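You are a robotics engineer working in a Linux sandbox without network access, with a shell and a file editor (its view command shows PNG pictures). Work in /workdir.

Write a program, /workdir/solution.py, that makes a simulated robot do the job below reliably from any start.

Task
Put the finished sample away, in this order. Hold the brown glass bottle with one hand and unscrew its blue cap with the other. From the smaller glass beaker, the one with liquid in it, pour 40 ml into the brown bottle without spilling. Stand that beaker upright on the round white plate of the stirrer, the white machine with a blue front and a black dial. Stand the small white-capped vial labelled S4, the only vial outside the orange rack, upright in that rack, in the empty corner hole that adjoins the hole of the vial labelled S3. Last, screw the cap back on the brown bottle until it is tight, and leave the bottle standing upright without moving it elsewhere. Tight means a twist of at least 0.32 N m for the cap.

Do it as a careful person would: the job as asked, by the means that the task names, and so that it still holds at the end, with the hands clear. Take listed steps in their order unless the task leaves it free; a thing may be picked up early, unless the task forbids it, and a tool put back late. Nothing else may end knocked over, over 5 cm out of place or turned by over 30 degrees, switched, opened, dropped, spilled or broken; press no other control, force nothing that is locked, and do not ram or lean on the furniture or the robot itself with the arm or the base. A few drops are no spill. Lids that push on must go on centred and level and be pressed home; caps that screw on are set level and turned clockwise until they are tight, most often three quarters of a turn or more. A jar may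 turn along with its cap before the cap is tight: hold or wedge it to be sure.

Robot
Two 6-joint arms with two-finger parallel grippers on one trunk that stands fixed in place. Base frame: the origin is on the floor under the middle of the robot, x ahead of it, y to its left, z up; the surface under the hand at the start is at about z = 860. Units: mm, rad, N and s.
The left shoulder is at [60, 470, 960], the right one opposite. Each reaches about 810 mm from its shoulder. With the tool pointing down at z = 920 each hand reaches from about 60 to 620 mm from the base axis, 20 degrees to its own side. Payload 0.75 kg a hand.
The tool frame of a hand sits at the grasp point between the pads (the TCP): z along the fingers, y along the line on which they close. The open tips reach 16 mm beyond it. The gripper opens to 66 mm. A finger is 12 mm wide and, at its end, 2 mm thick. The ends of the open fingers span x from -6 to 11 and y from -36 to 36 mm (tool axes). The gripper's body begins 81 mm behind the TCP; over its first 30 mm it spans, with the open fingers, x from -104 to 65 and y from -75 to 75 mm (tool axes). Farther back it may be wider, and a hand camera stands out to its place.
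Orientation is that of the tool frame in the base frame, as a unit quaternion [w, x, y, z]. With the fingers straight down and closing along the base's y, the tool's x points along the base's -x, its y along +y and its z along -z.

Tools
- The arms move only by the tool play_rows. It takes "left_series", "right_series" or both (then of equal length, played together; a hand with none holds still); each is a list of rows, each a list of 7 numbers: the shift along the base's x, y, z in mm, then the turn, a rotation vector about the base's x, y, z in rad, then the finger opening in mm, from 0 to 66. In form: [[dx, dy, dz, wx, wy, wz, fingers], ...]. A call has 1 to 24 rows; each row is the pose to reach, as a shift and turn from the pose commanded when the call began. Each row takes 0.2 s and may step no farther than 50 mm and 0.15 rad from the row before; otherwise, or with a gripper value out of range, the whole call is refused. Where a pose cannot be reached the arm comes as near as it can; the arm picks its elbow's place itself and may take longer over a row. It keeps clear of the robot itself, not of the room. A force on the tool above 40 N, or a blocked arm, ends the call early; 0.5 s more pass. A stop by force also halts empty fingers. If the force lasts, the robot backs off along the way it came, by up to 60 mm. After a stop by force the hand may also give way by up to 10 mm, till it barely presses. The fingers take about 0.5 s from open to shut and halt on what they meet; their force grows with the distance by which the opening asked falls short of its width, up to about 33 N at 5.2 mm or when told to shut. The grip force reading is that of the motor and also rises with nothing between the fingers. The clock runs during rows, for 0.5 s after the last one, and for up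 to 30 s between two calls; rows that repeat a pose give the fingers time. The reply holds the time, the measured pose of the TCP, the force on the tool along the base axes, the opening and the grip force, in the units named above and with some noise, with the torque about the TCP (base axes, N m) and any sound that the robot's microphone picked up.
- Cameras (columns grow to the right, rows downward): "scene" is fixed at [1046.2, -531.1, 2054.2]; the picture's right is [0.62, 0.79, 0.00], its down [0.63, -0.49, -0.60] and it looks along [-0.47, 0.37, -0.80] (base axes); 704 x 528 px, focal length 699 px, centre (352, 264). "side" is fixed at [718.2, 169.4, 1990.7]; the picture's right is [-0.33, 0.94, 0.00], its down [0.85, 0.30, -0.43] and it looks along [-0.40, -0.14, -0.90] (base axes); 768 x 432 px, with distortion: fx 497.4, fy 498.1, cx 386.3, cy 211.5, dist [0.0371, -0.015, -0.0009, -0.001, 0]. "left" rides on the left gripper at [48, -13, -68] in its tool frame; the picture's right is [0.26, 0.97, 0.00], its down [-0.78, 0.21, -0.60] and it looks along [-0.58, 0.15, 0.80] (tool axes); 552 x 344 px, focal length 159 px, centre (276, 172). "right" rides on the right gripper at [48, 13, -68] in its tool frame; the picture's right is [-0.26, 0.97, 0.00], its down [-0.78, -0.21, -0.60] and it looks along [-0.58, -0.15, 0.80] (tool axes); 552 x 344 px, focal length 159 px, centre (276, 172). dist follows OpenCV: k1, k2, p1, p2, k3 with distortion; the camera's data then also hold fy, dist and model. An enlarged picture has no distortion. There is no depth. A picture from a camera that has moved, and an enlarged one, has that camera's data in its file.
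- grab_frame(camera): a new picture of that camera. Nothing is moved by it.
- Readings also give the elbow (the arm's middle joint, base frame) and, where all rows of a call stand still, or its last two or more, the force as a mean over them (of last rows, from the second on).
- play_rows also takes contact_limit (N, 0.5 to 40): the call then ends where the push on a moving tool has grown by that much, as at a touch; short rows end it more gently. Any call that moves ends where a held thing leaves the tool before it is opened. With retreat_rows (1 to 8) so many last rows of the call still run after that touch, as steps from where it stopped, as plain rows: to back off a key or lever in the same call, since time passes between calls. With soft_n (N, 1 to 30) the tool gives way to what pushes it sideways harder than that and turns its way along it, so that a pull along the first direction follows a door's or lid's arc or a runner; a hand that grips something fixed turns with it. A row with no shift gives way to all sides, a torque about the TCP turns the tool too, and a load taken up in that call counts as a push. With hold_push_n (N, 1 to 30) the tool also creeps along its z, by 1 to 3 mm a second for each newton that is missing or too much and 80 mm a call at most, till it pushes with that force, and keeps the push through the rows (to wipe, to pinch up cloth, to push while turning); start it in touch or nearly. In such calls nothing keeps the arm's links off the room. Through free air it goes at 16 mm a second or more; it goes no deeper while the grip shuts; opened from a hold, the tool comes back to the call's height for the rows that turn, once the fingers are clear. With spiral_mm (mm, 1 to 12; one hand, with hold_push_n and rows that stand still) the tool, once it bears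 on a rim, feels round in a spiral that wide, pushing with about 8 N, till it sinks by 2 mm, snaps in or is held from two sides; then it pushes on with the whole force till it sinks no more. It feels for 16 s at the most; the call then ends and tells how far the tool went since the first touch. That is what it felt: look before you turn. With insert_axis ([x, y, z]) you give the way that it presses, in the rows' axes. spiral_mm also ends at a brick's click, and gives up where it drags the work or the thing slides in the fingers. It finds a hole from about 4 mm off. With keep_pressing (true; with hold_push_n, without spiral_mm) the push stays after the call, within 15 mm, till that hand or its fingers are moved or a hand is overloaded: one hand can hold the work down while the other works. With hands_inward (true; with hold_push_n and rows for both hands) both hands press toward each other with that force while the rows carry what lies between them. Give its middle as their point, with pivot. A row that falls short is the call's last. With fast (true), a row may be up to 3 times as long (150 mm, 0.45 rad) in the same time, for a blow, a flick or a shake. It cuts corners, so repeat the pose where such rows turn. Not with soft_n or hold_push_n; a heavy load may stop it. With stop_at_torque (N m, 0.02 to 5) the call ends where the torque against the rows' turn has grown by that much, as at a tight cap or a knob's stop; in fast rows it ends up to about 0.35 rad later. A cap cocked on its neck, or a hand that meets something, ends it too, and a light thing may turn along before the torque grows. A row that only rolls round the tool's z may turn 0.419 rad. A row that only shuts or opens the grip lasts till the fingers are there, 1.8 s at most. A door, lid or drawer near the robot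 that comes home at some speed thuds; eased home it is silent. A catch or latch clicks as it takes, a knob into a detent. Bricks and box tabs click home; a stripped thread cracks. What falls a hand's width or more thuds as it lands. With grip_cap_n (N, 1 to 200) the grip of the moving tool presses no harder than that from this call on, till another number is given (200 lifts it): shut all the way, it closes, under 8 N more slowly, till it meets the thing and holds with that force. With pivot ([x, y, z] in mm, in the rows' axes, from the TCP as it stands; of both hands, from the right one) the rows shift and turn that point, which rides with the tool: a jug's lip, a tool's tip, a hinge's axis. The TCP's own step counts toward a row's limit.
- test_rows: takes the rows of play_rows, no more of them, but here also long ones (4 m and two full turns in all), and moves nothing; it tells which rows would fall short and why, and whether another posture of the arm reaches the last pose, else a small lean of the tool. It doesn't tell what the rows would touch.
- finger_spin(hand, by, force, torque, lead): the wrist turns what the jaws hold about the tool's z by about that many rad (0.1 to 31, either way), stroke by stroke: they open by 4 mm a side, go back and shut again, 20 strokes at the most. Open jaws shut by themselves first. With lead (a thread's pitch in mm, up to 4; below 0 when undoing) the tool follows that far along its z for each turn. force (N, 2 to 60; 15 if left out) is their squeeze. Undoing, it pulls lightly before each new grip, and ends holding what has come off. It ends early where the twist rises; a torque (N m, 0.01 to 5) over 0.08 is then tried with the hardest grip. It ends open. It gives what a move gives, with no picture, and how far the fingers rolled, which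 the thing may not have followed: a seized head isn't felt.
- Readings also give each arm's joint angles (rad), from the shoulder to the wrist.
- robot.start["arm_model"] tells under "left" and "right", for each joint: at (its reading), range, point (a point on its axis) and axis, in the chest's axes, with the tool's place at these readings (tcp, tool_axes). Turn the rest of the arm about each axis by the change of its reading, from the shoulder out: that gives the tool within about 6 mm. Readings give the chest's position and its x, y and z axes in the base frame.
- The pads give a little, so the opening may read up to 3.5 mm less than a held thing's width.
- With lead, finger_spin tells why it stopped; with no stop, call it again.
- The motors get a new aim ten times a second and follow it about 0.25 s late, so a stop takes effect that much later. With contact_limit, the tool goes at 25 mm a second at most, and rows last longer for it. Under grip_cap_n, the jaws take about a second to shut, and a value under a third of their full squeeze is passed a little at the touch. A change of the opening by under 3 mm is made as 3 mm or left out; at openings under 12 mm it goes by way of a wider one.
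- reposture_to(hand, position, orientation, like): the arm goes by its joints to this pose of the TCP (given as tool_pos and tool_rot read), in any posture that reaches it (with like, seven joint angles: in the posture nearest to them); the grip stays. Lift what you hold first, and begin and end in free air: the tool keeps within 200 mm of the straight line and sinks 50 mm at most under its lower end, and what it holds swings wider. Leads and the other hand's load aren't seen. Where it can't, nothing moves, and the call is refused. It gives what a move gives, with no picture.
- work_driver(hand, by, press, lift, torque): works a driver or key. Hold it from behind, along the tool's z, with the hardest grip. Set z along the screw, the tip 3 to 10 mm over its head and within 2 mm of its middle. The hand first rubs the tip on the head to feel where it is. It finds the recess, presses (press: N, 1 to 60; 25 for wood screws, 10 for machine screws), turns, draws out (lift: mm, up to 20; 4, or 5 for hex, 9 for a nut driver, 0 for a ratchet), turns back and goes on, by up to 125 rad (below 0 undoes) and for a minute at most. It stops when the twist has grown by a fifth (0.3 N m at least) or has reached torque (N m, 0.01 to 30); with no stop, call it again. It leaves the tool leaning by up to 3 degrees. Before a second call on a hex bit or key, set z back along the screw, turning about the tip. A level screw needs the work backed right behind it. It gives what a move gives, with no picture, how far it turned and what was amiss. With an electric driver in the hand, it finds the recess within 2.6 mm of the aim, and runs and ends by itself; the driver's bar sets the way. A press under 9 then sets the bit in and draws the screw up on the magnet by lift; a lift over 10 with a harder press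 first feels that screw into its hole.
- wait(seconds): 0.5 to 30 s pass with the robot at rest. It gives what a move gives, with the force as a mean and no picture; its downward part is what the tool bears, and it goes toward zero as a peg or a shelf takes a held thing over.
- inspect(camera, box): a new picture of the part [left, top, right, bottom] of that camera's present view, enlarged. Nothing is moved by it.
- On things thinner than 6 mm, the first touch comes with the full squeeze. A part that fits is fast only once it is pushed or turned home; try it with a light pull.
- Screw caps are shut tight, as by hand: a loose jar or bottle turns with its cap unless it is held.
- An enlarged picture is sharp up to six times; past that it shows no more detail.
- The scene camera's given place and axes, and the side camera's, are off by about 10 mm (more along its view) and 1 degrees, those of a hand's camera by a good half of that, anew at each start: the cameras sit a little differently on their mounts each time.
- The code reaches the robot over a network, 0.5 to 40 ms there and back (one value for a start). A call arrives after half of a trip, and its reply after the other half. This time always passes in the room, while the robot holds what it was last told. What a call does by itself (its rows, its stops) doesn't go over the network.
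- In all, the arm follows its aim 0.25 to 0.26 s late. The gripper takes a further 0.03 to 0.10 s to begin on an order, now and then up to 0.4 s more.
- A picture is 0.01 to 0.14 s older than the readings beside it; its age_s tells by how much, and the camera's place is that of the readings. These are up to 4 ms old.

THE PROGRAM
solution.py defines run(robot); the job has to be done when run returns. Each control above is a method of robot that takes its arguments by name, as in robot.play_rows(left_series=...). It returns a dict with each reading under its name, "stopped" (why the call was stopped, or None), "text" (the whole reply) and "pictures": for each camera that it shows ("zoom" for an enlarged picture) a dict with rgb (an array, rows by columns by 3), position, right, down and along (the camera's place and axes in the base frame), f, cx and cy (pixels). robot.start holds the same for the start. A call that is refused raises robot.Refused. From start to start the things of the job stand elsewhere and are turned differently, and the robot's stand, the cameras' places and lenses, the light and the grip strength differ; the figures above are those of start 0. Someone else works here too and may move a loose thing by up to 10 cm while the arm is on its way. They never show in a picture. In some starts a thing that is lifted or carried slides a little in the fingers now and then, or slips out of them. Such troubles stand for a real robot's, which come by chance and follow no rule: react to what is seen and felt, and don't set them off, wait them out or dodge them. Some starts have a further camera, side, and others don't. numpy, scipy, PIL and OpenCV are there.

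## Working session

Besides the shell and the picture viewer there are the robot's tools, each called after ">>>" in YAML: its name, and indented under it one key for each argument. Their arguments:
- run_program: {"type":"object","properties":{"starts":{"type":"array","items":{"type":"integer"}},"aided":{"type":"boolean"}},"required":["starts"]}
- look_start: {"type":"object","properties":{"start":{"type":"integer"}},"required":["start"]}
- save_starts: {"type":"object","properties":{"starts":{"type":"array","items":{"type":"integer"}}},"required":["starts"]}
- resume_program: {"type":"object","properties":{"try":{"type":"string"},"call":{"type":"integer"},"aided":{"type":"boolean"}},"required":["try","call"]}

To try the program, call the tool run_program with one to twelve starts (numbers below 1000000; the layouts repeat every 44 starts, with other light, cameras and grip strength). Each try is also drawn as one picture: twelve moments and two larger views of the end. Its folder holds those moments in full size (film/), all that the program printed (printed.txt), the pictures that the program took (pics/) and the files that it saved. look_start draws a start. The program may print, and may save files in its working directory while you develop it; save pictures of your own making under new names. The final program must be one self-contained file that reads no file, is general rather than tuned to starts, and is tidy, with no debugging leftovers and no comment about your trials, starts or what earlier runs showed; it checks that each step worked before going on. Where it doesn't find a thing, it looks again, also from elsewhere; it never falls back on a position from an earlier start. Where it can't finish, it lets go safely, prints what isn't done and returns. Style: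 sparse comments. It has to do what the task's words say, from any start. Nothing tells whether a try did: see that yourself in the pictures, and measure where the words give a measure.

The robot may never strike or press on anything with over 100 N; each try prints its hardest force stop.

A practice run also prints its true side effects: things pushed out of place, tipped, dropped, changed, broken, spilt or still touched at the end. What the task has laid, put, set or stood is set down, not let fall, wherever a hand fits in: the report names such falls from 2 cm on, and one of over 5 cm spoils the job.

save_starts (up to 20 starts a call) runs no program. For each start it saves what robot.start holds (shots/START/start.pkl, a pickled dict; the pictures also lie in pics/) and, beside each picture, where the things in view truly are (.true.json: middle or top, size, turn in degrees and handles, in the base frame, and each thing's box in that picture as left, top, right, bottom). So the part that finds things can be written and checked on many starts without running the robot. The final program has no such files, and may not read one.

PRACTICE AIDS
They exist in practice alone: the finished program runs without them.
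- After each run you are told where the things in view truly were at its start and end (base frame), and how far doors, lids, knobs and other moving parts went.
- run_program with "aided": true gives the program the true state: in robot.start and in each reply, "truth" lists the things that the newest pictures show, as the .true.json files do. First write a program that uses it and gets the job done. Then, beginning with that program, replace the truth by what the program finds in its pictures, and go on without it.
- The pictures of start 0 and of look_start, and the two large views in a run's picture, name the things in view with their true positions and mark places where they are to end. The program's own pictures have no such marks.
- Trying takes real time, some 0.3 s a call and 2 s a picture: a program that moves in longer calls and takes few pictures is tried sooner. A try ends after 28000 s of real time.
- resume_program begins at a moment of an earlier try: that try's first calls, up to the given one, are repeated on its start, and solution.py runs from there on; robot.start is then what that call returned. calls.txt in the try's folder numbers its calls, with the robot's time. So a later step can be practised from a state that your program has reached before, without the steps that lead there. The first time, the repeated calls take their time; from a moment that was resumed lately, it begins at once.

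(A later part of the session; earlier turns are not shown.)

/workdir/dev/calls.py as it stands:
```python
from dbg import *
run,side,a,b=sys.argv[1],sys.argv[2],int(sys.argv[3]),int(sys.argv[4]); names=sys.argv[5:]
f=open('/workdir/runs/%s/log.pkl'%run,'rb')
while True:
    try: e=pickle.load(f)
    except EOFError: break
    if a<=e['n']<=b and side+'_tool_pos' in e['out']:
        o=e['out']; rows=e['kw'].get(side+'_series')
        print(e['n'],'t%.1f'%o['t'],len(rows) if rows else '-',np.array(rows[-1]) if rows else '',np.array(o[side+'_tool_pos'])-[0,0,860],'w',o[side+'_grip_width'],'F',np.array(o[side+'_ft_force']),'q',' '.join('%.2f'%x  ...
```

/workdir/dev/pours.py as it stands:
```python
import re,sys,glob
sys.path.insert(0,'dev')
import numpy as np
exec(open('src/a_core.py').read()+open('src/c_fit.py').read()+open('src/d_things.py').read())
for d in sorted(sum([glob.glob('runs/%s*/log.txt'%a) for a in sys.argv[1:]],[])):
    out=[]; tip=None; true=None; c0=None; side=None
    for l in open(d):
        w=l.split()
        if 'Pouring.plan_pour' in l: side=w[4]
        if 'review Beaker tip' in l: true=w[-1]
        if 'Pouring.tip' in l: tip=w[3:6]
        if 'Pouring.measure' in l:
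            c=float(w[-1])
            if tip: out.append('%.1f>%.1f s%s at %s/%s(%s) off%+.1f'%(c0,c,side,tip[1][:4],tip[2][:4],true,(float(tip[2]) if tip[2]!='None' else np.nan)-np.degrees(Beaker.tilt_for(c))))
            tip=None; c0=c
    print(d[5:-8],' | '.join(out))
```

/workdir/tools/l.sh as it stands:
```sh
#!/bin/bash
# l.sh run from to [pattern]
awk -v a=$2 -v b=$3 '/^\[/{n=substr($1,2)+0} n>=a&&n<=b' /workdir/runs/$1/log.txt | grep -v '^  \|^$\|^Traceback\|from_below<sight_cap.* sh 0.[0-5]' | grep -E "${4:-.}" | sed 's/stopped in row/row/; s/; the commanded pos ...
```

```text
truly, at the end (base frame, mm): lab bottle middle [358.0, -61.0, 928.0], turned -162.0 degrees; small beaker middle [698.0, -120.0, 966.0], turned 139.0 degrees; stirrer plate top [700.0, -120.0, 930.0], turned -90.0 degrees; sample vial middle [584.0, 131.0, 892.0], turned -76.0 degrees; vial rack back third hole top [584.0, 134.0, 864.0], turned -87.0 degrees; measuring cylinder middle [540.0, -440.0, 985.0], turned -90.0 degrees; jar lid middle [535.0, -620.0, 929.0], turned -100.0 degrees; weighing dish middle [538.0, -535.0, 871.0], turned -90.0 degrees; glass syringe middle [537.0, 374.0, 865.0], turned 86.0 degrees; mixer cup middle [630.0, -330.0, 951.0], slid to -0.0 (shut 0.0, open 4.0); salt jar middle [535.0, -620.0, 896.0], turned -100.0 degrees; sponge middle [525.0, -250.0, 873.0]; syringe plunger middle [531.0, 296.0, 865.0], slid to -0.0 (shut 0.0, open 60.0); fluorescence detector zero key middle [601.0, 641.0, 992.0], slid to -0.0 (shut 0.0, open 1.0); vial cap middle [537.0, 215.0, 918.0], turned -100.0 degrees; fluorescence detector ex key middle [600.0, 660.0, 999.0], slid to -0.0 (shut 0.0, open 1.0)
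truly, parts that move: fluorescence detector zero key slides from 0 (shut) to 1 (open) mm: -0 at the start, -0 to -0 on the way, -0 at the end; fluorescence detector ex key slides from 0 (shut) to 1 (open) mm: -0 at the start, -0 to -0 on the way, -0 at the end; fluorescence detector em key slides from 0 (shut) to 1 (open) mm: -0 at the start, -0 to -0 on the way, -0 at the end; fluorescence detector digit three key slides from 0 (shut) to 1 (open) mm: -0 at the start, -0 to -0 on the way, -0 at the end; fluorescence detector read key slides from 0 (shut) to 1 (open) mm: -0 at the start, -0 to -0 on the way, -0 at the end; fluorescence detector ce key slides from 0 (shut) to 1 (open) mm: -0 at the start, -0 to -0 on the way, -0 at the end; fluorescence detector digit six key slides from 0 (shut) to 1 (open) mm: -0 at the start, -0 to -0 on the way, -0 at the end; cell lid turns from 0 (shut) to 120 (open) degrees: -0 at the start, -0 to -0 on the way, -0 at the end
Poured 40.6 ml.
DONE [58.2, 17.7] 0.93 7.6

start 192: the program ran to its end; ended at 925 s after 518 calls; force stops 0; side effects: none; picture: runs/060_start192/film.png
truly, at the start (base frame, mm): lab bottle middle [376.0, -5.0, 928.0], turned -79.0 degrees; small beaker middle [378.0, -202.0, 896.0], turned 115.0 degrees; stirrer plate top [700.0, -120.0, 930.0], turned -90.0 degrees; sample vial middle [400.0, 100.0, 888.0], turned -90.0 degrees; vial rack back third hole top [583.0, 134.0, 864.0], turned -87.0 degrees; cap middle [376.0, -5.0, 989.0], turned -79.0 degrees; fluorescence detector zero key middle [601.0, 640.0, 992.0], slid to -0.0 (shut 0.0, open 1.0); glass syringe middle [537.0, 374.0, 865.0], turned 86.0 degrees; fluorescence detector read key middle [601.0, 640.0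, 961.0], slid to -0.0 (shut 0.0, open 1.0); vial cap middle [400.0, 100.0, 914.0], turned -90.0 degrees; cell lid middle [694.0, 511.0, 1059.0], turned to -0.0 degrees (shut 0.0, open 120.0); syringe plunger middle [531.0, 296.0, 865.0], slid to -0.0 (shut 0.0, open 60.0); fluorescence detector ok key middle [600.0, 668.0, 953.0], slid to -0.0 (shut 0.0, open 1.0); sealed reference cell middle [608.0, 389.0, 891.0], turned -94.0 degrees; medium beaker middle [535.0, -110.0, 907.0], turned -70.0 degrees; sealed reference cell middle [606.0, 363.0, 891.0], turned -94.0 degrees
truly, at the end (base frame, mm): lab bottle middle [376.0, -8.0, 928.0], turned -81.0 degrees; small beaker middle [697.0, -121.0, 966.0], turned 102.0 degrees; stirrer plate top [700.0, -120.0, 930.0], turned -90.0 degrees; sample vial middle [584.0, 133.0, 892.0], turned -74.0 degrees; vial rack back third hole top [583.0, 134.0, 864.0], turned -87.0 degrees; measuring cylinder middle [540.0, -440.0, 985.0], turned -90.0 degrees; jar lid middle [535.0, -620.0, 929.0], turned -100.0 degrees; glass syringe middle [537.0, 374.0, 865.0], turned 86.0 degrees; weighing dish middle [538.0, -535.0, 871.0], turned -90.0 degrees; syringe plunger middle [531.0, 296.0, 865.0], slid to -0.0 (shut 0.0, open 60.0); fluorescence detector zero key middle [601.0, 640.0, 992.0], slid to -0.0 (shut 0.0, open 1.0); vial cap middle [537.0, 216.0, 918.0], turned -100.0 degrees; mixer cup middle [630.0, -330.0, 951.0], slid to -0.0 (shut 0.0, open 4.0); salt jar middle [535.0, -620.0, 896.0], turned -100.0 degrees; sealed reference cell middle [608.0, 389.0, 891.0], turned -94.0 degrees; cell lid middle [694.0, 511.0, 1059.0], turned to -0.0 degrees (shut 0.0, open 120.0)
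truly, parts that move: fluorescence detector zero key slides from 0 (shut) to 1 (open) mm: -0 at the start, -0 to -0 on the way, -0 at the end; fluorescence detector read key slides from 0 (shut) to 1 (open) mm: -0 at the start, -0 to -0 on the way, -0 at the end; cell lid turns from 0 (shut) to 120 (open) degrees: -0 at the start, -0 to -0 on the way, -0 at the end; syringe plunger slides from 0 (shut) to 60 (open) mm: -0 at the start, -0 to -0 on the way, -0 at the end; fluorescence detector ok key slides from 0 (shut) to 1 (open) mm: -0 at the start, -0 to -0 on the way, -0 at the end; mixer cup slides from 0 (shut) to 4 (open) mm: -0 at the start, -0 to -0 on the way, -0 at the end; stirrer dial turns from 0 (shut) to 180 (open) degrees: 0 at the start, 0 to 0 on the way, 0 at the end; spare eject button slides from 0 (shut) to 2 (open) mm: -0 at the start, -0 to -0 on the way, -0 at the end
Poured 38.1 ml.
DONE [55.8, 20.1, 17.8] 1.04 7.5

start 193: the program ran to its end; ended at 796 s after 470 calls; force stops 0; side effects: none; picture: runs/060_start193/film.png
truly, at the start (base frame, mm): lab bottle middle [346.0, -135.0, 928.0], turned 34.0 degrees; small beaker middle [371.0, -326.0, 896.0], turned -165.0 degrees; stirrer plate top [700.0, -270.0, 930.0], turned -90.0 degrees; sample vial middle [400.0, -50.0, 888.0], turned -90.0 degrees; vial rack back third hole top [583.0, -16.0, 864.0], turned -87.0 degrees; cap middle [346.0, -135.0, 989.0], turned 34.0 degrees; fluorescence detector zero key middle [601.0, 490.0, 992.0], slid to -0.0 (shut 0.0, open 1.0); fluorescence detector read key middle [601.0, 490.0, 961.0], slid to -0.0 (shut 0.0, open 1.0); fluorescence detector ok key middle [600.0, 518.0, 953.0], slid to -0.0 (shut 0.0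, open 1.0); medium beaker middle [535.0, -260.0, 907.0], turned -70.0 degrees; vial cap middle [400.0, -50.0, 914.0], turned -90.0 degrees; sponge middle [525.0, -400.0, 873.0]; bottle cap middle [650.0, -145.0, 1023.0], turned -90.0 degrees; stirrer dial middle [586.0, -309.0, 894.0], turned to 0.0 degrees (shut 0.0, open 180.0); cell lid middle [694.0, 361.0, 1059.0], turned to -0.0 degrees (shut 0.0, open 120.0); stir bar middle [538.0, -161.0, 864.0], turned -70.0 degrees
truly, at the end (base frame, mm): lab bottle middle [343.0, -131.0, 928.0], turned 38.0 degrees; small beaker middle [701.0, -269.0, 966.0], turned -178.0 degrees; stirrer plate top [700.0, -270.0, 930.0], turned -90.0 degrees; sample vial middle [584.0, -15.0, 892.0], turned -75.0 degrees; vial rack back third hole top [583.0, -16.0, 864.0], turned -87.0 degrees; fluorescence detector zero key middle [601.0, 490.0, 992.0], slid to -0.0 (shut 0.0, open 1.0); cap middle [343.0, -131.0, 989.0], turned -62.0 degrees; measuring cylinder middle [540.0, -590.0, 985.0], turned -90.0 degrees; fluorescence detector read key middle [601.0, 490.0, 961.0], slid to -0.0 (shut 0.0, open 1.0); sponge middle [525.0, -400.0, 873.0]; fluorescence detector ok key middle [600.0, 518.0, 953.0], slid to -0.0 (shut 0.0, open 1.0); medium beaker middle [535.0, -260.0, 907.0], turned -70.0 degrees; mixer cup middle [630.0, -480.0, 951.0], slid to -0.0 (shut 0.0, open 4.0); stirrer dial middle [586.0, -309.0, 894.0], turned to 0.0 degrees (shut 0.0, open 180.0); cell lid middle [694.0, 361.0, 1059.0], turned to -0.0 degrees (shut 0.0, open 120.0); vortex mixer middle [630.0, -480.0, 899.0], turned -95.0 degrees
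truly, parts that move: fluorescence detector zero key slides from 0 (shut) to 1 (open) mm: -0 at the start, -0 to -0 on the way, -0 at the end; fluorescence detector read key slides from 0 (shut) to 1 (open) mm: -0 at the start, -0 to -0 on the way, -0 at the end; fluorescence detector ok key slides from 0 (shut) to 1 (open) mm: -0 at the start, -0 to -0 on the way, -0 at the end; stirrer dial turns from 0 (shut) to 180 (open) degrees: 0 at the start, 0 to 0 on the way, 0 at the end; cell lid turns from 0 (shut) to 120 (open) degrees: -0 at the start, -0 to -0 on the way, -0 at the end; mixer cup slides from 0 (shut) to 4 (open) mm: -0 at the start, -0 to -0 on the way, -0 at the end; syringe plunger slides from 0 (shut) to 60 (open) mm: -0 at the start, -0 to -0 on the way, -0 at the end; fluorescence detector ex key slides from 0 (shut) to 1 (open) mm: -0 at the start, -0 to -0 on the way, -0 at the end
Poured 38.1 ml.
DONE [56.1, 18.1, 18.0] 1.33 8.8

start 194: the program ran to its end; ended at 1043 s after 596 calls; force stops 0; side effects: none; picture: runs/060_start194/film.png
truly, at the start (base frame, mm): lab bottle middle [424.0, 16.0, 928.0], turned 171.0 degrees; small beaker middle [365.0, -187.0, 896.0], turned 100.0 degrees; stirrer plate top [700.0, -120.0, 930.0], turned -90.0 degrees; sample vial middle [400.0, 100.0, 888.0], turned -90.0 degrees; vial rack back third hole top [583.0, 134.0, 864.0], turned -87.0 degrees; measuring cylinder middle [540.0, -440.0, 985.0], turned -90.0 degrees; jar lid middle [535.0, -620.0, 929.0], turned -100.0 degrees; weighing dish middle [538.0, -535.0, 871.0], turned -90.0 degrees; fluorescence detector zero key middle [601.0, 641.0, 992.0], slid to -0.0 (shut 0.0, open 1.0); salt jar middle [535.0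, -620.0, 896.0], turned -100.0 degrees; glass syringe middle [537.0, 374.0, 865.0], turned 86.0 degrees; fluorescence detector read key middle [601.0, 641.0, 961.0], slid to -0.0 (shut 0.0, open 1.0); cell lid middle [694.0, 511.0, 1059.0], turned to -0.0 degrees (shut 0.0, open 120.0); bottle cap middle [560.0, -735.0, 983.0], turned -80.0 degrees; fluorescence detector ok key middle [600.0, 669.0, 953.0], slid to -0.0 (shut 0.0, open 1.0); syringe plunger middle [531.0, 296.0, 865.0], slid to -0.0 (shut 0.0, open 60.0)
truly, at the end (base frame, mm): lab bottle middle [422.0, 15.0, 928.0], turned 166.0 degrees; small beaker middle [700.0, -120.0, 966.0], turned 83.0 degrees; stirrer plate top [700.0, -120.0, 930.0], turned -90.0 degrees; sample vial middle [584.0, 132.0, 892.0], turned -75.0 degrees; vial rack back third hole top [583.0, 134.0, 864.0], turned -87.0 degrees; measuring cylinder middle [540.0, -440.0, 985.0], turned -90.0 degrees; jar lid middle [535.0, -620.0, 929.0], turned -100.0 degrees; glass syringe middle [537.0, 374.0, 865.0], turned 86.0 degrees; weighing dish middle [538.0, -535.0, 871.0], turned -90.0 degrees; syringe plunger middle [531.0, 296.0, 865.0], slid to -0.0 (shut 0.0, open 60.0); vial cap middle [537.0, 216.0, 918.0], turned -100.0 degrees; mixer cup middle [630.0, -330.0, 951.0], slid to -0.0 (shut 0.0, open 4.0); fluorescence detector zero key middle [601.0, 641.0, 992.0], slid to -0.0 (shut 0.0, open 1.0); sealed reference cell middle [608.0, 389.0, 891.0], turned -94.0 degrees; salt jar middle [535.0, -620.0, 896.0], turned -100.0 degrees; sealed reference cell middle [606.0, 363.0, 891.0], turned -94.0 degrees
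truly, parts that move: fluorescence detector zero key slides from 0 (shut) to 1 (open) mm: -0 at the start, -0 to -0 on the way, -0 at the end; fluorescence detector read key slides from 0 (shut) to 1 (open) mm: -0 at the start, -0 to -0 on the way, -0 at the end; cell lid turns from 0 (shut) to 120 (open) degrees: -0 at the start, -0 to -0 on the way, -0 at the end; fluorescence detector ok key slides from 0 (shut) to 1 (open) mm: -0 at the start, -0 to -0 on the way, -0 at the end; syringe plunger slides from 0 (shut) to 60 (open) mm: -0 at the start, -0 to -0 on the way, -0 at the end; mixer cup slides from 0 (shut) to 4 (open) mm: -0 at the start, -0 to -0 on the way, -0 at the end; tare key slides from 0 (shut) to 2 (open) mm: -0 at the start, -0 to -0 on the way, -0 at the end; stirrer dial turns from 0 (shut) to 180 (open) degrees: 0 at the start, 0 to 0 on the way, 0 at the end
FAIL pour 186 Failed('the right hand has no room or reach')
FAIL pour 235 Failed('the right hand has no room or reach')
Poured 38.8 ml.
DONE [55.5, 55.5, 55.5, 16.7] 0.77 7.9

start 195: the program ran to its end; ended at 806 s after 477 calls; force stops 0; side effects: none; picture: runs/060_start195/film.png
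truly, at the start (base frame, mm): lab bottle middle [332.0, -63.0, 928.0], turned -125.0 degrees; small beaker middle [394.0, -194.0, 896.0], turned 56.0 degrees; stirrer plate top [700.0, -120.0, 930.0], turned -90.0 degrees; sample vial middle [400.0, 100.0, 888.0], turned -90.0 degrees; vial rack back third hole top [583.0, 134.0, 864.0], turned -87.0 degrees; measuring cylinder middle [540.0, -440.0, 985.0], turned -90.0 degrees; jar lid middle [535.0, -620.0, 929.0], turned -100.0 degrees; weighing dish middle [538.0, -535.0, 871.0], turned -90.0 degrees; fluorescence detector zero key middle [601.0, 641.0, 992.0], slid to -0.0 (shut 0.0, open 1.0); salt jar middle [535.0, -620.0, 896.0], turned -100.0 degrees; glass syringe middle [537.0, 374.0, 865.0], turned 86.0 degrees; fluorescence detector read key middle [601.0, 641.0, 961.0], slid to -0.0 (shut 0.0, open 1.0); bottle cap middle [560.0, -735.0, 983.0], turned -80.0 degrees; cell lid middle [694.0, 511.0, 1059.0], turned to -0.0 degrees (shut 0.0, open 120.0); syringe plunger middle [531.0, 296.0, 865.0], slid to -0.0 (shut 0.0, open 60.0); mixer cup middle [630.0, -330.0, 951.0], slid to -0.0 (shut 0.0, open 4.0)
truly, at the end (base frame, mm): lab bottle middle [327.0, -60.0, 928.0], turned -125.0 degrees; small beaker middle [702.0, -118.0, 966.0], turned 43.0 degrees; stirrer plate top [700.0, -120.0, 930.0], turned -90.0 degrees; sample vial middle [584.0, 132.0, 892.0], turned -75.0 degrees; vial rack back third hole top [583.0, 134.0, 864.0], turned -87.0 degrees; measuring cylinder middle [540.0, -440.0, 985.0], turned -90.0 degrees; jar lid middle [535.0, -620.0, 929.0], turned -100.0 degrees; glass syringe middle [537.0, 374.0, 865.0], turned 86.0 degrees; weighing dish middle [538.0, -535.0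, 871.0], turned -90.0 degrees; syringe plunger middle [531.0, 296.0, 865.0], slid to -0.0 (shut 0.0, open 60.0); mixer cup middle [630.0, -330.0, 951.0], slid to -0.0 (shut 0.0, open 4.0); fluorescence detector zero key middle [601.0, 641.0, 992.0], slid to -0.0 (shut 0.0, open 1.0); vial cap middle [537.0, 216.0, 918.0], turned -100.0 degrees; salt jar middle [535.0, -620.0, 896.0], turned -100.0 degrees; sealed reference cell middle [608.0, 389.0, 891.0], turned -94.0 degrees; cell lid middle [694.0, 511.0, 1059.0], turned to -0.0 degrees (shut 0.0, open 120.0)
truly, parts that move: fluorescence detector zero key slides from 0 (shut) to 1 (open) mm: -0 at the start, -0 to -0 on the way, -0 at the end; fluorescence detector read key slides from 0 (shut) to 1 (open) mm: -0 at the start, -0 to -0 on the way, -0 at the end; cell lid turns from 0 (shut) to 120 (open) degrees: -0 at the start, -0 to -0 on the way, -0 at the end; syringe plunger slides from 0 (shut) to 60 (open) mm: -0 at the start, -0 to -0 on the way, -0 at the end; mixer cup slides from 0 (shut) to 4 (open) mm: -0 at the start, -0 to -0 on the way, -0 at the end; fluorescence detector ok key slides from 0 (shut) to 1 (open) mm: -0 at the start, -0 to -0 on the way, -0 at the end; fluorescence detector ex key slides from 0 (shut) to 1 (open) mm: -0 at the start, -0 to -0 on the way, -0 at the end; fluorescence detector em key slides from 0 (shut) to 1 (open) mm: -0 at the start, -0 to -0 on the way, -0 at the end
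Poured 38.9 ml.
DONE [58.9, 20.6, 20.0] 0.93 7.5

start 196: the program ran to its end; ended at 916 s after 550 calls; force stops 0; side effects: none; picture: runs/060_start196/film.png
truly, at the start (base frame, mm): lab bottle middle [397.0, -78.0, 928.0], turned -120.0 degrees; small beaker middle [399.0, -312.0, 896.0], turned -44.0 degrees; stirrer plate top [700.0, -220.0, 930.0], turned -90.0 degrees; sample vial middle [400.0, 0.0, 888.0], turned -90.0 degrees; vial rack back third hole top [583.0, 34.0, 864.0], turned -87.0 degrees; cap middle [397.0, -78.0, 989.0], turned -120.0 degrees; fluorescence detector zero key middle [601.0, 540.0, 992.0], slid to -0.0 (shut 0.0, open 1.0); fluorescence detector digit three key middle [600.0, 577.0, 999.0], slid to -0.0 (shut 0.0, open 1.0); fluorescence detector digit one key middle [599.0, 610.0, 999.0], slid to -0.0 (shut 0.0, open 1.0); fluorescence detector read key middle [601.0, 540.0, 961.0], slid to -0.0 (shut 0.0, open 1.0); vial cap middle [400.0, 0.0, 914.0], turned -90.0 degrees; fluorescence detector ok key middle [600.0, 568.0, 953.0], slid to -0.0 (shut 0.0, open 1.0); medium beaker middle [535.0, -210.0, 907.0], turned -70.0 degrees; cell lid middle [694.0, 411.0, 1059.0], turned to -0.0 degrees (shut 0.0, open 120.0); bottle cap middle [650.0, -95.0, 1023.0], turned -90.0 degrees; glass syringe middle [537.0, 274.0, 865.0], turned 86.0 degrees
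truly, at the end (base frame, mm): lab bottle middle [436.0, -144.0, 928.0], turned -118.0 degrees; small beaker middle [698.0, -219.0, 966.0], turned -40.0 degrees; stirrer plate top [700.0, -220.0, 930.0], turned -90.0 degrees; sample vial middle [583.0, 33.0, 892.0], turned -76.0 degrees; vial rack back third hole top [583.0, 34.0, 864.0], turned -87.0 degrees; measuring cylinder middle [540.0, -540.0, 985.0], turned -90.0 degrees; fluorescence detector zero key middle [601.0, 540.0, 992.0], slid to -0.0 (shut 0.0, open 1.0); fluorescence detector digit three key middle [600.0, 577.0, 999.0], slid to -0.0 (shut 0.0, open 1.0); cap middle [436.0, -144.0, 989.0], turned -166.0 degrees; fluorescence detector read key middle [601.0, 540.0, 961.0], slid to -0.0 (shut 0.0, open 1.0); sponge middle [525.0, -350.0, 873.0]; fluorescence detector digit one key middle [599.0, 610.0, 999.0], slid to -0.0 (shut 0.0, open 1.0); fluorescence detector ok key middle [600.0, 568.0, 953.0], slid to -0.0 (shut 0.0, open 1.0); mixer cup middle [630.0, -430.0, 951.0], slid to -0.0 (shut 0.0, open 4.0); cell lid middle [694.0, 411.0, 1059.0], turned to -0.0 degrees (shut 0.0, open 120.0); medium beaker middle [535.0, -210.0, 907.0], turned -70.0 degrees
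truly, parts that move: fluorescence detector zero key slides from 0 (shut) to 1 (open) mm: -0 at the start, -0 to -0 on the way, -0 at the end; fluorescence detector digit three key slides from 0 (shut) to 1 (open) mm: -0 at the start, -0 to -0 on the way, -0 at the end; fluorescence detector digit one key slides from 0 (shut) to 1 (open) mm: -0 at the start, -0 to -0 on the way, -0 at the end; fluorescence detector read key slides from 0 (shut) to 1 (open) mm: -0 at the start, -0 to -0 on the way, -0 at the end; fluorescence detector ok key slides from 0 (shut) to 1 (open) mm: -0 at the start, -0 to -0 on the way, -0 at the end; cell lid turns from 0 (shut) to 120 (open) degrees: -0 at the start, -0 to -0 on the way, -0 at the end; mixer cup slides from 0 (shut) to 4 (open) mm: -0 at the start, -0 to -0 on the way, -0 at the end; stirrer dial turns from 0 (shut) to 180 (open) degrees: 0 at the start, 0 to 0 on the way, 0 at the end
searched brown bottle 151
FAIL pour 185 Failed('the small beaker has slid in the fingers')
FAIL pour 236 Failed('the small beaker has slid in the fingers')
Poured 39.7 ml.
DONE [54.6, 54.4, 55.0, 14.9] 1.0 7.5

start 197: the program ran to its end; ended at 817 s after 486 calls; force stops 0; side effects: none; picture: runs/060_start197/film.png
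truly, at the start (base frame, mm): lab bottle middle [439.0, -117.0, 928.0], turned 89.0 degrees; small beaker middle [444.0, -301.0, 896.0], turned 75.0 degrees; stirrer plate top [700.0, -220.0, 930.0], turned -90.0 degrees; sample vial middle [400.0, 0.0, 888.0], turned -90.0 degrees; vial rack back third hole top [583.0, 34.0, 864.0], turned -87.0 degrees; cap middle [439.0, -117.0, 989.0], turned 89.0 degrees; fluorescence detector zero key middle [601.0, 541.0, 992.0], slid to -0.0 (shut 0.0, open 1.0); fluorescence detector ex key middle [600.0, 560.0, 999.0], slid to -0.0 (shut 0.0, open 1.0); fluorescence detector digit three key middle [600.0, 577.0, 999.0], slid to -0.0 (shut 0.0, open 1.0); fluorescence detector digit one key middle [598.0, 611.0, 999.0], slid to -0.0 (shut 0.0, open 1.0); fluorescence detector read key middle [601.0, 541.0, 961.0], slid to -0.0 (shut 0.0, open 1.0); fluorescence detector ok key middle [600.0, 569.0, 953.0], slid to -0.0 (shut 0.0, open 1.0); vial cap middle [400.0, 0.0, 914.0], turned -90.0 degrees; medium beaker middle [535.0, -210.0, 907.0], turned -70.0 degrees; cell lid middle [694.0, 411.0, 1059.0], turned to -0.0 degrees (shut 0.0, open 120.0); bottle cap middle [650.0, -95.0, 1023.0], turned -90.0 degrees
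truly, at the end (base frame, mm): lab bottle middle [433.0, -118.0, 928.0], turned 88.0 degrees; small beaker middle [699.0, -221.0, 966.0], turned 72.0 degrees; stirrer plate top [700.0, -220.0, 930.0], turned -90.0 degrees; sample vial middle [585.0, 34.0, 892.0], turned -77.0 degrees; vial rack back third hole top [583.0, 34.0, 864.0], turned -87.0 degrees; measuring cylinder middle [540.0, -540.0, 985.0], turned -90.0 degrees; fluorescence detector zero key middle [601.0, 541.0, 992.0], slid to -0.0 (shut 0.0, open 1.0); fluorescence detector ex key middle [600.0, 560.0, 999.0], slid to -0.0 (shut 0.0, open 1.0); fluorescence detector digit three key middle [600.0, 577.0, 999.0], slid to -0.0 (shut 0.0, open 1.0); sponge middle [525.0, -350.0, 873.0]; fluorescence detector read key middle [601.0, 541.0, 961.0], slid to -0.0 (shut 0.0, open 1.0); fluorescence detector digit one key middle [598.0, 611.0, 999.0], slid to -0.0 (shut 0.0, open 1.0); cap middle [433.0, -118.0, 989.0], turned 30.0 degrees; fluorescence detector ok key middle [600.0, 569.0, 953.0], slid to -0.0 (shut 0.0, open 1.0); mixer cup middle [630.0, -430.0, 951.0], slid to -0.0 (shut 0.0, open 4.0); cell lid middle [694.0, 411.0, 1059.0], turned to -0.0 degrees (shut 0.0, open 120.0)
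truly, parts that move: fluorescence detector zero key slides from 0 (shut) to 1 (open) mm: -0 at the start, -0 to -0 on the way, -0 at the end; fluorescence detector ex key slides from 0 (shut) to 1 (open) mm: -0 at the start, -0 to -0 on the way, -0 at the end; fluorescence detector digit three key slides from 0 (shut) to 1 (open) mm: -0 at the start, -0 to -0 on the way, -0 at the end; fluorescence detector digit one key slides from 0 (shut) to 1 (open) mm: -0 at the start, -0 to -0 on the way, -0 at the end; fluorescence detector read key slides from 0 (shut) to 1 (open) mm: -0 at the start, -0 to -0 on the way, -0 at the end; fluorescence detector ok key slides from 0 (shut) to 1 (open) mm: -0 at the start, -0 to -0 on the way, -0 at the end; cell lid turns from 0 (shut) to 120 (open) degrees: -0 at the start, -0 to -0 on the way, -0 at the end; mixer cup slides from 0 (shut) to 4 (open) mm: -0 at the start, -0 to -0 on the way, -0 at the end
FAIL pour 163 Failed('the small beaker has slid in the fingers')
Poured 40.5 ml.
DONE [55.8, 55.2, 15.4] 1.03 7.8

start 198: the program ran to its end; ended at 831 s after 486 calls; force stops 0; side effects: none; picture: runs/060_start198/film.png
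truly, at the start (base frame, mm): lab bottle middle [350.0, -111.0, 928.0], turned 132.0 degrees; small beaker middle [328.0, -305.0, 896.0], turned -34.0 degrees; stirrer plate top [650.0, -220.0, 930.0], turned -90.0 degrees; sample vial middle [350.0, 0.0, 888.0], turned -90.0 degrees; vial rack back third hole top [533.0, 34.0, 864.0], turned -87.0 degrees; cap middle [350.0, -111.0, 989.0], turned 132.0 degrees; fluorescence detector zero key middle [551.0, 540.0, 992.0], slid to -0.0 (shut 0.0, open 1.0); fluorescence detector read key middle [551.0, 540.0, 961.0], slid to -0.0 (shut 0.0, open 1.0); fluorescence detector ok key middle [550.0, 568.0, 953.0], slid to -0.0 (shut 0.0, open 1.0); cell lid middle [644.0, 411.0, 1059.0], turned to -0.0 degrees (shut 0.0, open 120.0); medium beaker middle [485.0, -210.0, 907.0], turned -70.0 degrees; vial cap middle [350.0, 0.0, 914.0], turned -90.0 degrees; bottle cap middle [600.0, -95.0, 1023.0], turned -90.0 degrees; glass syringe middle [487.0, 274.0, 865.0], turned 86.0 degrees; sponge middle [475.0, -350.0, 873.0]; sealed reference cell middle [558.0, 289.0, 891.0], turned -94.0 degrees
truly, at the end (base frame, mm): lab bottle middle [348.0, -111.0, 928.0], turned 129.0 degrees; small beaker middle [646.0, -219.0, 966.0], turned -40.0 degrees; stirrer plate top [650.0, -220.0, 930.0], turned -90.0 degrees; sample vial middle [534.0, 32.0, 892.0], turned -75.0 degrees; vial rack back third hole top [533.0, 34.0, 864.0], turned -87.0 degrees; measuring cylinder middle [490.0, -540.0, 985.0], turned -90.0 degrees; fluorescence detector zero key middle [551.0, 540.0, 992.0], slid to -0.0 (shut 0.0, open 1.0); fluorescence detector read key middle [551.0, 540.0, 961.0], slid to -0.0 (shut 0.0, open 1.0); sponge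 middle [475.0, -350.0, 873.0]; mixer cup middle [580.0, -430.0, 951.0], slid to -0.0 (shut 0.0, open 4.0); fluorescence detector ok key middle [550.0, 568.0, 953.0], slid to -0.0 (shut 0.0, open 1.0); cell lid middle [644.0, 411.0, 1059.0], turned to -0.0 degrees (shut 0.0, open 120.0); cap middle [348.0, -111.0, 989.0], turned -71.0 degrees; vortex mixer middle [580.0, -430.0, 899.0], turned -95.0 degrees; medium beaker middle [485.0, -210.0, 907.0], turned -70.0 degrees; glass syringe middle [487.0, 274.0, 865.0], turned 86.0 degrees
truly, parts that move: fluorescence detector zero key slides from 0 (shut) to 1 (open) mm: -0 at the start, -0 to -0 on the way, -0 at the end; fluorescence detector read key slides from 0 (shut) to 1 (open) mm: -0 at the start, -0 to -0 on the way, -0 at the end; fluorescence detector ok key slides from 0 (shut) to 1 (open) mm: -0 at the start, -0 to -0 on the way, -0 at the end; cell lid turns from 0 (shut) to 120 (open) degrees: -0 at the start, -0 to -0 on the way, -0 at the end; stirrer dial turns from 0 (shut) to 180 (open) degrees: 0 at the start, 0 to 0 on the way, 0 at the end; mixer cup slides from 0 (shut) to 4 (open) mm: -0 at the start, -0 to -0 on the way, -0 at the end; spare eject button slides from 0 (shut) to 2 (open) mm: -0 at the start, -0 to -0 on the way, -0 at the end; spare computer power button slides from 0 (shut) to 2 (open) mm: -0 at the start, -0 to -0 on the way, -0 at the end
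Poured 38.8 ml.
DONE [55.1, 16.9, 16.3] 1.03 10.2

start 199: the program ran to its end; ended at 719 s after 421 calls; force stops 0; side effects: none; picture: runs/060_start199/film.png
truly, at the start (base frame, mm): lab bottle middle [311.0, -98.0, 928.0], turned 161.0 degrees; small beaker middle [339.0, -278.0, 896.0], turned -122.0 degrees; stirrer plate top [650.0, -220.0, 930.0], turned -90.0 degrees; sample vial middle [350.0, 0.0, 888.0], turned -90.0 degrees; vial rack back third hole top [533.0, 34.0, 864.0], turned -87.0 degrees; cap middle [311.0, -98.0, 989.0], turned 161.0 degrees; fluorescence detector zero key middle [551.0, 540.0, 992.0], slid to -0.0 (shut 0.0, open 1.0); fluorescence detector read key middle [551.0, 540.0, 961.0], slid to -0.0 (shut 0.0, open 1.0); fluorescence detector ok key middle [550.0, 568.0, 953.0], slid to -0.0 (shut 0.0, open 1.0); vial cap middle [350.0, 0.0, 914.0], turned -90.0 degrees; medium beaker middle [485.0, -210.0, 907.0], turned -70.0 degrees; cell lid middle [644.0, 411.0, 1059.0], turned to -0.0 degrees (shut 0.0, open 120.0); bottle cap middle [600.0, -95.0, 1023.0], turned -90.0 degrees; spare eject button middle [636.0, -20.0, 1216.0], slid to -0.0 (shut 0.0, open 2.0); stirrer dial middle [536.0, -259.0, 894.0], turned to 0.0 degrees (shut 0.0, open 180.0); sponge middle [475.0, -350.0, 873.0]
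truly, at the end (base frame, mm): lab bottle middle [310.0, -95.0, 928.0], turned 161.0 degrees; small beaker middle [650.0, -218.0, 966.0], turned -134.0 degrees; stirrer plate top [650.0, -220.0, 930.0], turned -90.0 degrees; sample vial middle [535.0, 35.0, 892.0], turned -75.0 degrees; vial rack back third hole top [533.0, 34.0, 864.0], turned -87.0 degrees; measuring cylinder middle [490.0, -540.0, 985.0], turned -90.0 degrees; fluorescence detector zero key middle [551.0, 540.0, 992.0], slid to -0.0 (shut 0.0, open 1.0); sponge middle [475.0, -350.0, 873.0]; mixer cup middle [580.0, -430.0, 951.0], slid to -0.0 (shut 0.0, open 4.0); fluorescence detector read key middle [551.0, 540.0, 961.0], slid to -0.0 (shut 0.0, open 1.0); fluorescence detector ok key middle [550.0, 568.0, 953.0], slid to -0.0 (shut 0.0, open 1.0); cell lid middle [644.0, 411.0, 1059.0], turned to -0.0 degrees (shut 0.0, open 120.0); vortex mixer middle [580.0, -430.0, 899.0], turned -95.0 degrees; cap middle [310.0, -95.0, 989.0], turned 114.0 degrees; medium beaker middle [485.0, -210.0, 907.0], turned -70.0 degrees; stirrer dial middle [536.0, -259.0, 894.0], turned to 0.0 degrees (shut 0.0, open 180.0)
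truly, parts that move: fluorescence detector zero key slides from 0 (shut) to 1 (open) mm: -0 at the start, -0 to -0 on the way, -0 at the end; fluorescence detector read key slides from 0 (shut) to 1 (open) mm: -0 at the start, -0 to -0 on the way, -0 at the end; fluorescence detector ok key slides from 0 (shut) to 1 (open) mm: -0 at the start, -0 to -0 on the way, -0 at the end; cell lid turns from 0 (shut) to 120 (open) degrees: -0 at the start, -0 to -0 on the way, -0 at the end; spare eject button slides from 0 (shut) to 2 (open) mm: -0 at the start, -0 to -0 on the way, -0 at the end; stirrer dial turns from 0 (shut) to 180 (open) degrees: 0 at the start, 0 to 0 on the way, 0 at the end; mixer cup slides from 0 (shut) to 4 (open) mm: -0 at the start, -0 to -0 on the way, -0 at the end; spare computer power button slides from 0 (shut) to 2 (open) mm: -0 at the start, -0 to -0 on the way, -0 at the end
Poured 38.7 ml.
DONE [55.8, 17.2] 1.05 7.5
```

```bash
cd /workdir; grep -n 'stop:' runs/060_start189/log.txt | grep -v 'torque grew' | cut -c1-260; grep '=====' runs/060_start189/log.txt;  W=200 tools/l.sh 060_start189 160 168; python3 dev/pours.py 060
```

```text
90:[198 t406] right follow<along<tip<g stop: stopped in row 4 (right hand): the force on the tool passed its limit at 40 N (the readings are from after the stop); the commanded pose is now the measured one [-24.8 -18.8 -11.8] T-0.12 w50.7 [474.5 -23.8 163.9] [
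92:[200 t408] right follow<line<tip<g stop: stopped in row 5 (right hand): the force on the tool passed its limit at 40 N (the readings are from after the stop); the commanded pose is now the measured one [12.4 11.   4.9] T-0.06 w50.7 [477.  -23.7 163. ] ['sto
93:[201 t409] right nudge<settle<tip<g stop: stopped in row 4 (right hand): the force on the tool passed its limit at 40 N (the readings are from after the stop); the commanded pose is now the measured one [-10.   -8.2  -4.9] T-0.08 w50.7 [478.4 -25.3 159.9] [
94:[202 t410] right nudge<settle<tip<g stop: stopped in row 4 (right hand): the force on the tool passed its limit at 40 N (the readings are from after the stop); the commanded pose is now the measured one [-25.6 -23.1 -12.7] T-0.11 w50.7 [478.6 -28.  159.7] [
95:[203 t411] right nudge<settle<tip<g stop: stopped in row 4 (right hand): the force on the tool passed its limit at 40 N (the readings are from after the stop); the commanded pose is now the measured one [-6.1 -5.  -3.5] T-0.09 w50.7 [479.8 -27.2 150.3] ['st
96:[204 t413] right nudge<settle<tip<g stop: stopped in row 5 (right hand): the force on the tool passed its limit at 40 N (the readings are from after the stop); the commanded pose is now the measured one [-1.   0.6 -1.2] T-0.07 w50.7 [478.1 -25.1 152.7] ['st
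116:[253 t504] right follow<along<tip<g stop: stopped in row 4 (right hand): the force on the tool passed its limit at 40 N (the readings are from after the stop); the commanded pose is now the measured one [-25.4 -21.5 -11.7] T-0.09 w50.4 [475.9 -23.8 171.1] 
118:[255 t506] right follow<line<tip<g stop: stopped in row 5 (right hand): the force on the tool passed its limit at 40 N (the readings are from after the stop); the commanded pose is now the measured one [-23.8 -19.8 -12.5] T-0.14 w50.4 [476.  -23.5 169.3] [
119:[256 t507] right nudge<settle<tip<g stop: stopped in row 5 (right hand): the force on the tool passed its limit at 40 N (the readings are from after the stop); the commanded pose is now the measured one [-10.2  -9.5  -5.7] T-0.07 w50.4 [479.4 -23.6 168. ] 
120:[257 t509] right nudge<settle<tip<g stop: stopped in row 5 (right hand): the force on the tool passed its limit at 40 N (the readings are from after the stop); the commanded pose is now the measured one [1.  0.  2.4] T+0.00 w50.4 [478.8 -26.2 173.1] ['stop
121:[258 t510] right nudge<settle<tip<g stop: stopped in row 4 (right hand): the force on the tool passed its limit at 40 N (the readings are from after the stop); the commanded pose is now the measured one [-12.9 -13.8  -8.6] T+0.00 w50.4 [478.6 -25.  162.6] 
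[0 t0] ===== 0 survey
[53 t99] ===== 1 open
[161 t349] ===== 2 pour
[289 t569] ===== 3 stand
[334 t645] ===== 4 stow
[388 t733] ===== 5 close
[161 t349] fit Bottle confirm<confirm<g sh 0.56 [439.5 3.7 -0.1] moved [0.9 1.8 -0.1] tilt0.0 err [-0.5 2.7 -0.1]
[161 t349] Bottle.confirm True False blue -23.05
[161 t349] ===== 2 pour
[163 t350] fit Bottle confirm<confirm<g sh 0.57 [439.6 3.2 0.4] moved [0.1 -0.5 0.4] tilt0.0 err [-0.4 2.2 0.4]
[163 t350] Bottle.confirm True False blue -20.26
[166 t353] fit Bottle mind n52 sh 0.19 [438.6 -0.9 0.4] moved [-1. -4. -0.] tilt0.0 err [-1.4 -1.9 0.4]
[166 t353] fit Bottle confirm<confirm<g sh 0.13 [393.2 -55.1 -0. ] moved [-0.9 -0.8 -0. ] tilt0.0 err [-46.8 -56.1 -0. ]
[166 t353] Bottle.confirm False False blue -2.09
[166 t353] Traceback (most recent call last):
<run_path>.Failed: the bottle is no longer where it was
060_start188 58.8>19.1 s0.25 at 74.9/73.8(53) off-2.6
060_start189 56.9>19.0 s0.50 at 76.0/76.1(49) off-0.3 | 19.0>17.2 s0.50 at 77.3/77.1(69) off-0.4
060_start190 56.5>15.5 s-0.50 at 76.2/76.5(53) off-2.0
060_start191 58.2>17.6 s0.25 at 75.2/75.1(53) off-2.1
060_start192 55.8>20.1 s-0.50 at 76.6/76.4(53) off+0.5 | 20.1>17.8 s-0.50 at 77.7/77.9(69) off+0.7
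060_start193 56.1>18.1 s0.25 at 76.5/76.5(53) off-0.4 | 18.1>18.0 s0.25 at 77.8/76.6(70) off-0.5
060_start194 55.5>16.7 s0.50 at 76.8/76.9(54) off-0.9
060_start195 58.9>20.6 s0.25 at 74.9/74.7(52) off-0.9 | 20.6>20.0 s0.25 at 76.2/75.2(71) off-0.7
060_start196 55.0>14.9 s0.25 at 77.3/77.2(54) off-1.6
060_start197 55.2>15.4 s0.25 at 76.6/76.7(54) off-1.9
060_start198 55.1>16.9 s-0.25 at 77.0/76.1(55) off-1.6 | 16.9>16.3 s-0.25 at 78.4/78.0(72) off-0.1
060_start199 55.8>17.2 s0.00 at 76.6/76.7(54) off-0.8
```

```bash
cd /workdir && W=200 tools/l.sh 060_start194 160 187 | cut -c1-180; grep -A16 '^\[186 .*Traceback' runs/060_start194/log.txt | grep File; grep -h 'plan_pour' runs/060_start194/log.txt; grep -h TIGHT runs/060*/log.txt runs/057*/log.txt | cut -c1-120
```

```text
[163 t344] fit Bottle confirm<confirm<g sh 0.61 [421. 19.6 1.2] moved [-0.2 -1.8 1.2] tilt0.0 err [-3. 3.6 1.2]
[163 t344] Bottle.confirm True False blue -25.61
[163 t344] ===== 2 pour
[165 t346] fit Bottle confirm<confirm<g sh 0.62 [421.1 19.3 1.6] moved [0.1 -0.3 1.6] tilt0.0 err [-2.9 3.3 1.6]
[165 t346] Bottle.confirm True False blue -23.49
[168 t348] fit Bottle mind n79 sh 0.66 [419.7 20.1 1.6] moved [-1.3 0.8 0. ] tilt0.0 err [-4.3 4.1 1.6]
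[170 t350] fit Bottle mind n79 sh 0.66 [419.7 20.1 1.6] moved [-1.3 0.8 0. ] tilt0.0 err [-4.3 4.1 1.6]
[171 t350] fit Beaker confirm<inspect<measure sh 0.69 [364.1 -183.6 -0.3] moved [1.1 0.9 -0.3] tilt0.0 err [-0.9 3.4 -0.3]
[173 t352] fit Bottle mind n79 sh 0.65 [419.8 20.1 1.6] moved [-1.3 0.9 0. ] tilt0.0 err [-4.2 4.1 1.6]
[174 t352] fit Beaker confirm<inspect<measure sh 0.68 [362.4 -184.8 2.4] moved [-1.7 -1.2 2.4] tilt0.0 err [-2.6 2.2 2.4]
[175 t352] fit Beaker confirm<measure<g sh 0.87 [362.2 -182.9 1.3] moved [-0.2 1.9 1.3] tilt0.0 err [-2.8 4.1 1.3]
[175 t352] Beaker.content 55.46
[175 t352] fit Beaker confirm<measure<g sh 0.69 [364.1 -183.6 -0.3] moved [1.9 -0.7 -0.3] tilt0.0 err [-0.9 3.4 -0.3]
[175 t352] Beaker.content 57.31
[175 t352] fit Beaker confirm<measure<g sh 0.68 [362.4 -184.8 2.4] moved [-1.7 -1.2 2.4] tilt0.0 err [-2.6 2.2 2.4]
[175 t352] Beaker.content 54.58
[175 t352] Pouring.measure 55.46
[175 t352] Pouring.plan_pour 0.76 0.50 2.49 spout 4.89
[177 t355] fit Bottle mind n79 sh 0.66 [419.7 20.1 1.6] moved [-1.3 0.8 0. ] tilt0.0 err [-4.3 4.1 1.6]
[179 t357] fit Bottle mind n79 sh 0.65 [419.8 20.1 1.6] moved [-1.3 0.8 0.1] tilt0.0 err [-4.2 4.1 1.6]
[181 t360] fit Beaker confirm<lift<pour sh 0.65 [360.7 -186.5 3.5] moved [-1.7 -1.7 3.5] tilt0.0 err [-4.3 0.5 3.5]
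[184 t365] shut right small beaker 51.30 [361.1 -186.1 41. ]
[186 t367] review Beaker lift<pour same err [-5.2 0.3 3.4] tilt 0.50 1
[186 t367] Traceback (most recent call last):
<run_path>.Failed: the right hand has no room or reach
  File "solution.py", line 2211, in run
  File "solution.py", line 1936, in pour
  File "solution.py", line 2151, in g
  File "solution.py", line 1903, in tip
  File "solution.py", line 1203, in go
  File "solution.py", line 2162, in travel
[175 t352] Pouring.plan_pour 0.76 0.50 2.49 spout 4.89
[223 t422] Pouring.plan_pour 0.75 0.50 2.48 spout 4.89
[274 t493] Pouring.plan_pour 0.75 0.50 2.48 spout 4.89
[126 t295] TIGHT right go<set_aside<unscrew 5.3 50.0
[143 t311] TIGHT left go<set_aside<unscrew 2.1 50.0
```

```bash
cd /workdir/dev && cat plan.py; python3 calls.py 060_start189 right 194 212 | cut -c1-190
```

```text
from dbg import *
LAY=pickle.load(open('layouts.pkl','rb'))
class Fake:
    def __init__(s,st): s.start=st
def world(s):
    st=pickle.load(open(f'/workdir/shots/{s}/start.pkl','rb')); job=Job(Fake(st)); T=LAY[s]
    g=lambda n:at(list(T[n])[0],0)
    P=g('stirrer plate'); job.plate.place=P; job.bottle.place=g('lab bottle'); job.beaker.place=g('small beaker'); job.vial.place=P+[-300,220,0]; job.rack.place=P+[-140,295,0]; job.rack.axes=rot_z(.05); job.large_beaker.place=P+[-165,10,0]
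    for h in job.hands:
        hd=-0.15*np.sign(h.base[1]); h.q=h.solve(facing(hd,1.2),at(h.base+260*level(hd),290))
    return job,list(T['small beaker'].values())[0]['yaw']
if __name__=='__main__':
  for s in map(int,sys.argv[1:]):
    job,yaw=world(s); c=CapWork(job); L,R=job.hands; t=time.time(); o=[s,'d%d'%apart(job.bottle.place,R.base)]
    try:
        H=c.holder=min(job.hands,key=lambda h:c.plan(h)[0]); T=c.turner=H.other; q0=H.q
        v,Rh,*_=c.plan_hold(); H.q=H.solve(Rh,at(job.bottle.place,104)-4*Rh[:,2]); H.width=57
        o+=[H.side+' hold sw%.2f p%.2f rm%d'%(wrap(bearing(Rh[:,2])-bearing(job.bottle.place-H.base)),-np.arcsin(Rh[2,2]),H.room([H.q],[job.bottle]))]
        pitch,ends=_; tw=bearing(job.bottle.place-T.base); o+=['lean%.2f %.1f..%.1f'%(np.pi/2-pitch,ends[0]-tw,ends[1]-tw)]; H.q=q0; tw=bearing(job.bottle.place-R.base)
        job.bottle.wear_cap(False); p=Pouring(job); p.spout=np.radians(yaw+180); h,side,d=p.plan_pour()
        seat=facing(0,p.PITCH); path=R.trace([(a@seat,f+38*a[:,2]) for a,f in (p.pouring(side,d,t_) for t_ in (.5,.9,1.2,1.47))])
        o+=['pour sw%.2f side%.2f dir%.2f rm%d st%d q3 %.1f q4 %.1f'%(h-bearing(job.beaker.place-R.base),side,d-side-tw,R.room(path,[job.beaker],52),max(map(R.stretch,path)),max(abs(q[3]) for q in path),min(abs(q[4]) for q in path))]
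        k=Racking(job); k.hole=(21,-42); L.q=L.solve(facing(0,1.2),at((320,430),290)); R.q=R.solve(facing(0,1.2),at((320,-430),290)); k.plan_read(); ps,hd,k.pitch=k.plan_insert(); v,hv=k.plan_pick(); o+=['vial p%.1f sw%.2f/%.2f'%(k.pitch,hd-bearing(job.rack.hole(k.hole)-L.base),hv-bearing(job.vial.place-L.base))]
    except Failed as e: o+=[e]
    print(*o,'%.0fs'%(time.time()-t),sep=' | ',flush=True)
194 t398.3 7 [-4.5 -0.6 86.2  0.   0.   0.   0. ] [ 423.3 -197.6  189.5] w 51.0 F [  1.6   0.6 -11.6] q 0.64 -0.16 2.06 0.03 0.32 -0.01 
195 t403.7 24 [ 52.1 165.4   0.7  -0.5  -0.2   1.3   0. ] [476.9 -33.4 202.2] w 50.7 F [-17.9 -13.5  -8.1] q 0.65 0.85 0.32 0.49 1.64 -1.31 
198 t405.6 12 [  3.6  -1.4 -51.8  -0.3  -0.3  -0.    0. ] [476.7 -32.6 165.5] w 50.7 F [-24.8 -18.8 -11.8] q 0.67 0.78 0.57 0.42 1.51 -1.38 stopped in row 4 (right hand): the force on the to
200 t407.5 18 [-0.2 -3.6  5.2 -0.2 -0.3 -0.   0. ] [479.1 -32.4 163.9] w 50.7 F [12.4 11.   4.9] q 0.69 0.77 0.58 0.37 1.48 -1.38 stopped in row 5 (right hand): the force on the to
201 t408.8 7 [-0.6 -6.3 14.9 -0.2 -0.3  0.   0. ] [480.4 -34.1 160.5] w 50.7 F [-10.   -8.2  -4.9] q 0.71 0.75 0.61 0.30 1.46 -1.40 stopped in row 4 (right hand): the force on the to
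202 t410.0 7 [-3.2 -3.4 15.4 -0.1 -0.2  0.   0. ] [480.4 -36.7 159.6] w 50.7 F [-25.6 -23.1 -12.7] q 0.73 0.74 0.62 0.22 1.45 -1.40 stopped in row 4 (right hand): the force on the to
203 t411.3 7 [-4.2  0.1 13.8 -0.1 -0.2  0.   0. ] [481.9 -35.9 149.8] w 50.7 F [-6.1 -5.  -3.5] q 0.74 0.72 0.68 0.18 1.41 -1.40 stopped in row 4 (right hand): the force on the to
204 t412.8 7 [-5.4 -0.4 22.4 -0.  -0.1 -0.   0. ] [480.2 -34.2 151.6] w 50.7 F [-1.   0.6 -1.2] q 0.77 0.71 0.70 0.11 1.38 -1.39 stopped in row 5 (right hand): the force on the to
206 t418.7 24 [-4.7 -1.3  6.4 -0.3 -0.3 -0.   0. ] [476.1 -37.2 162.6] w 50.5 F [-6.  -8.3 -2.1] q 0.92 0.65 0.80 -0.38 1.33 -1.28 
207 t420.0 4 [-0.2  1.2 -6.  -0.  -0.  -0.   0. ] [475.4 -35.3 158.8] w 50.5 F [-4.7 -7.8 -0.8] q 0.93 0.66 0.80 -0.40 1.33 -1.27 
208 t425.5 -  [475.2 -35.3 157.6] w 50.5 F [-2.2 -3.7  0.9] q 0.94 0.67 0.81 -0.40 1.33 -1.26 
209 t428.6 13 [ 1.8  2.  16.   0.6  0.6  0.   0. ] [476.5 -33.2 171.8] w 50.5 F [-28.7 -20.1 -11.8] q 0.66 0.72 0.68 0.48 1.43 -1.41 
210 t430.4 6 [-12.4  -8.1  52.7   0.   -0.    0.    0. ] [470.6 -39.3 201.1] w 50.5 F [ -3.8  -4.2 -11.7] q 0.66 0.71 0.59 0.47 1.51 -1.37 
211 t435.3 22 [ -44.8 -158.9  -23.1    0.5    0.2   -1.3    0. ] [ 422.8 -199.6  196.8] w 50.5 F [13.   9.4  2.8] q 0.65 -0.18 2.06 -0.04 0.31 0.05 
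212 t437.7 9 [   3.1   -0.2 -132.8   -0.     0.     0.     0. ] [ 424.6 -200.1   78.5] w 50.5 F [3.7 1.  7.7] q 0.64 0.04 2.28 0.02 -0.12 -0.02 
```

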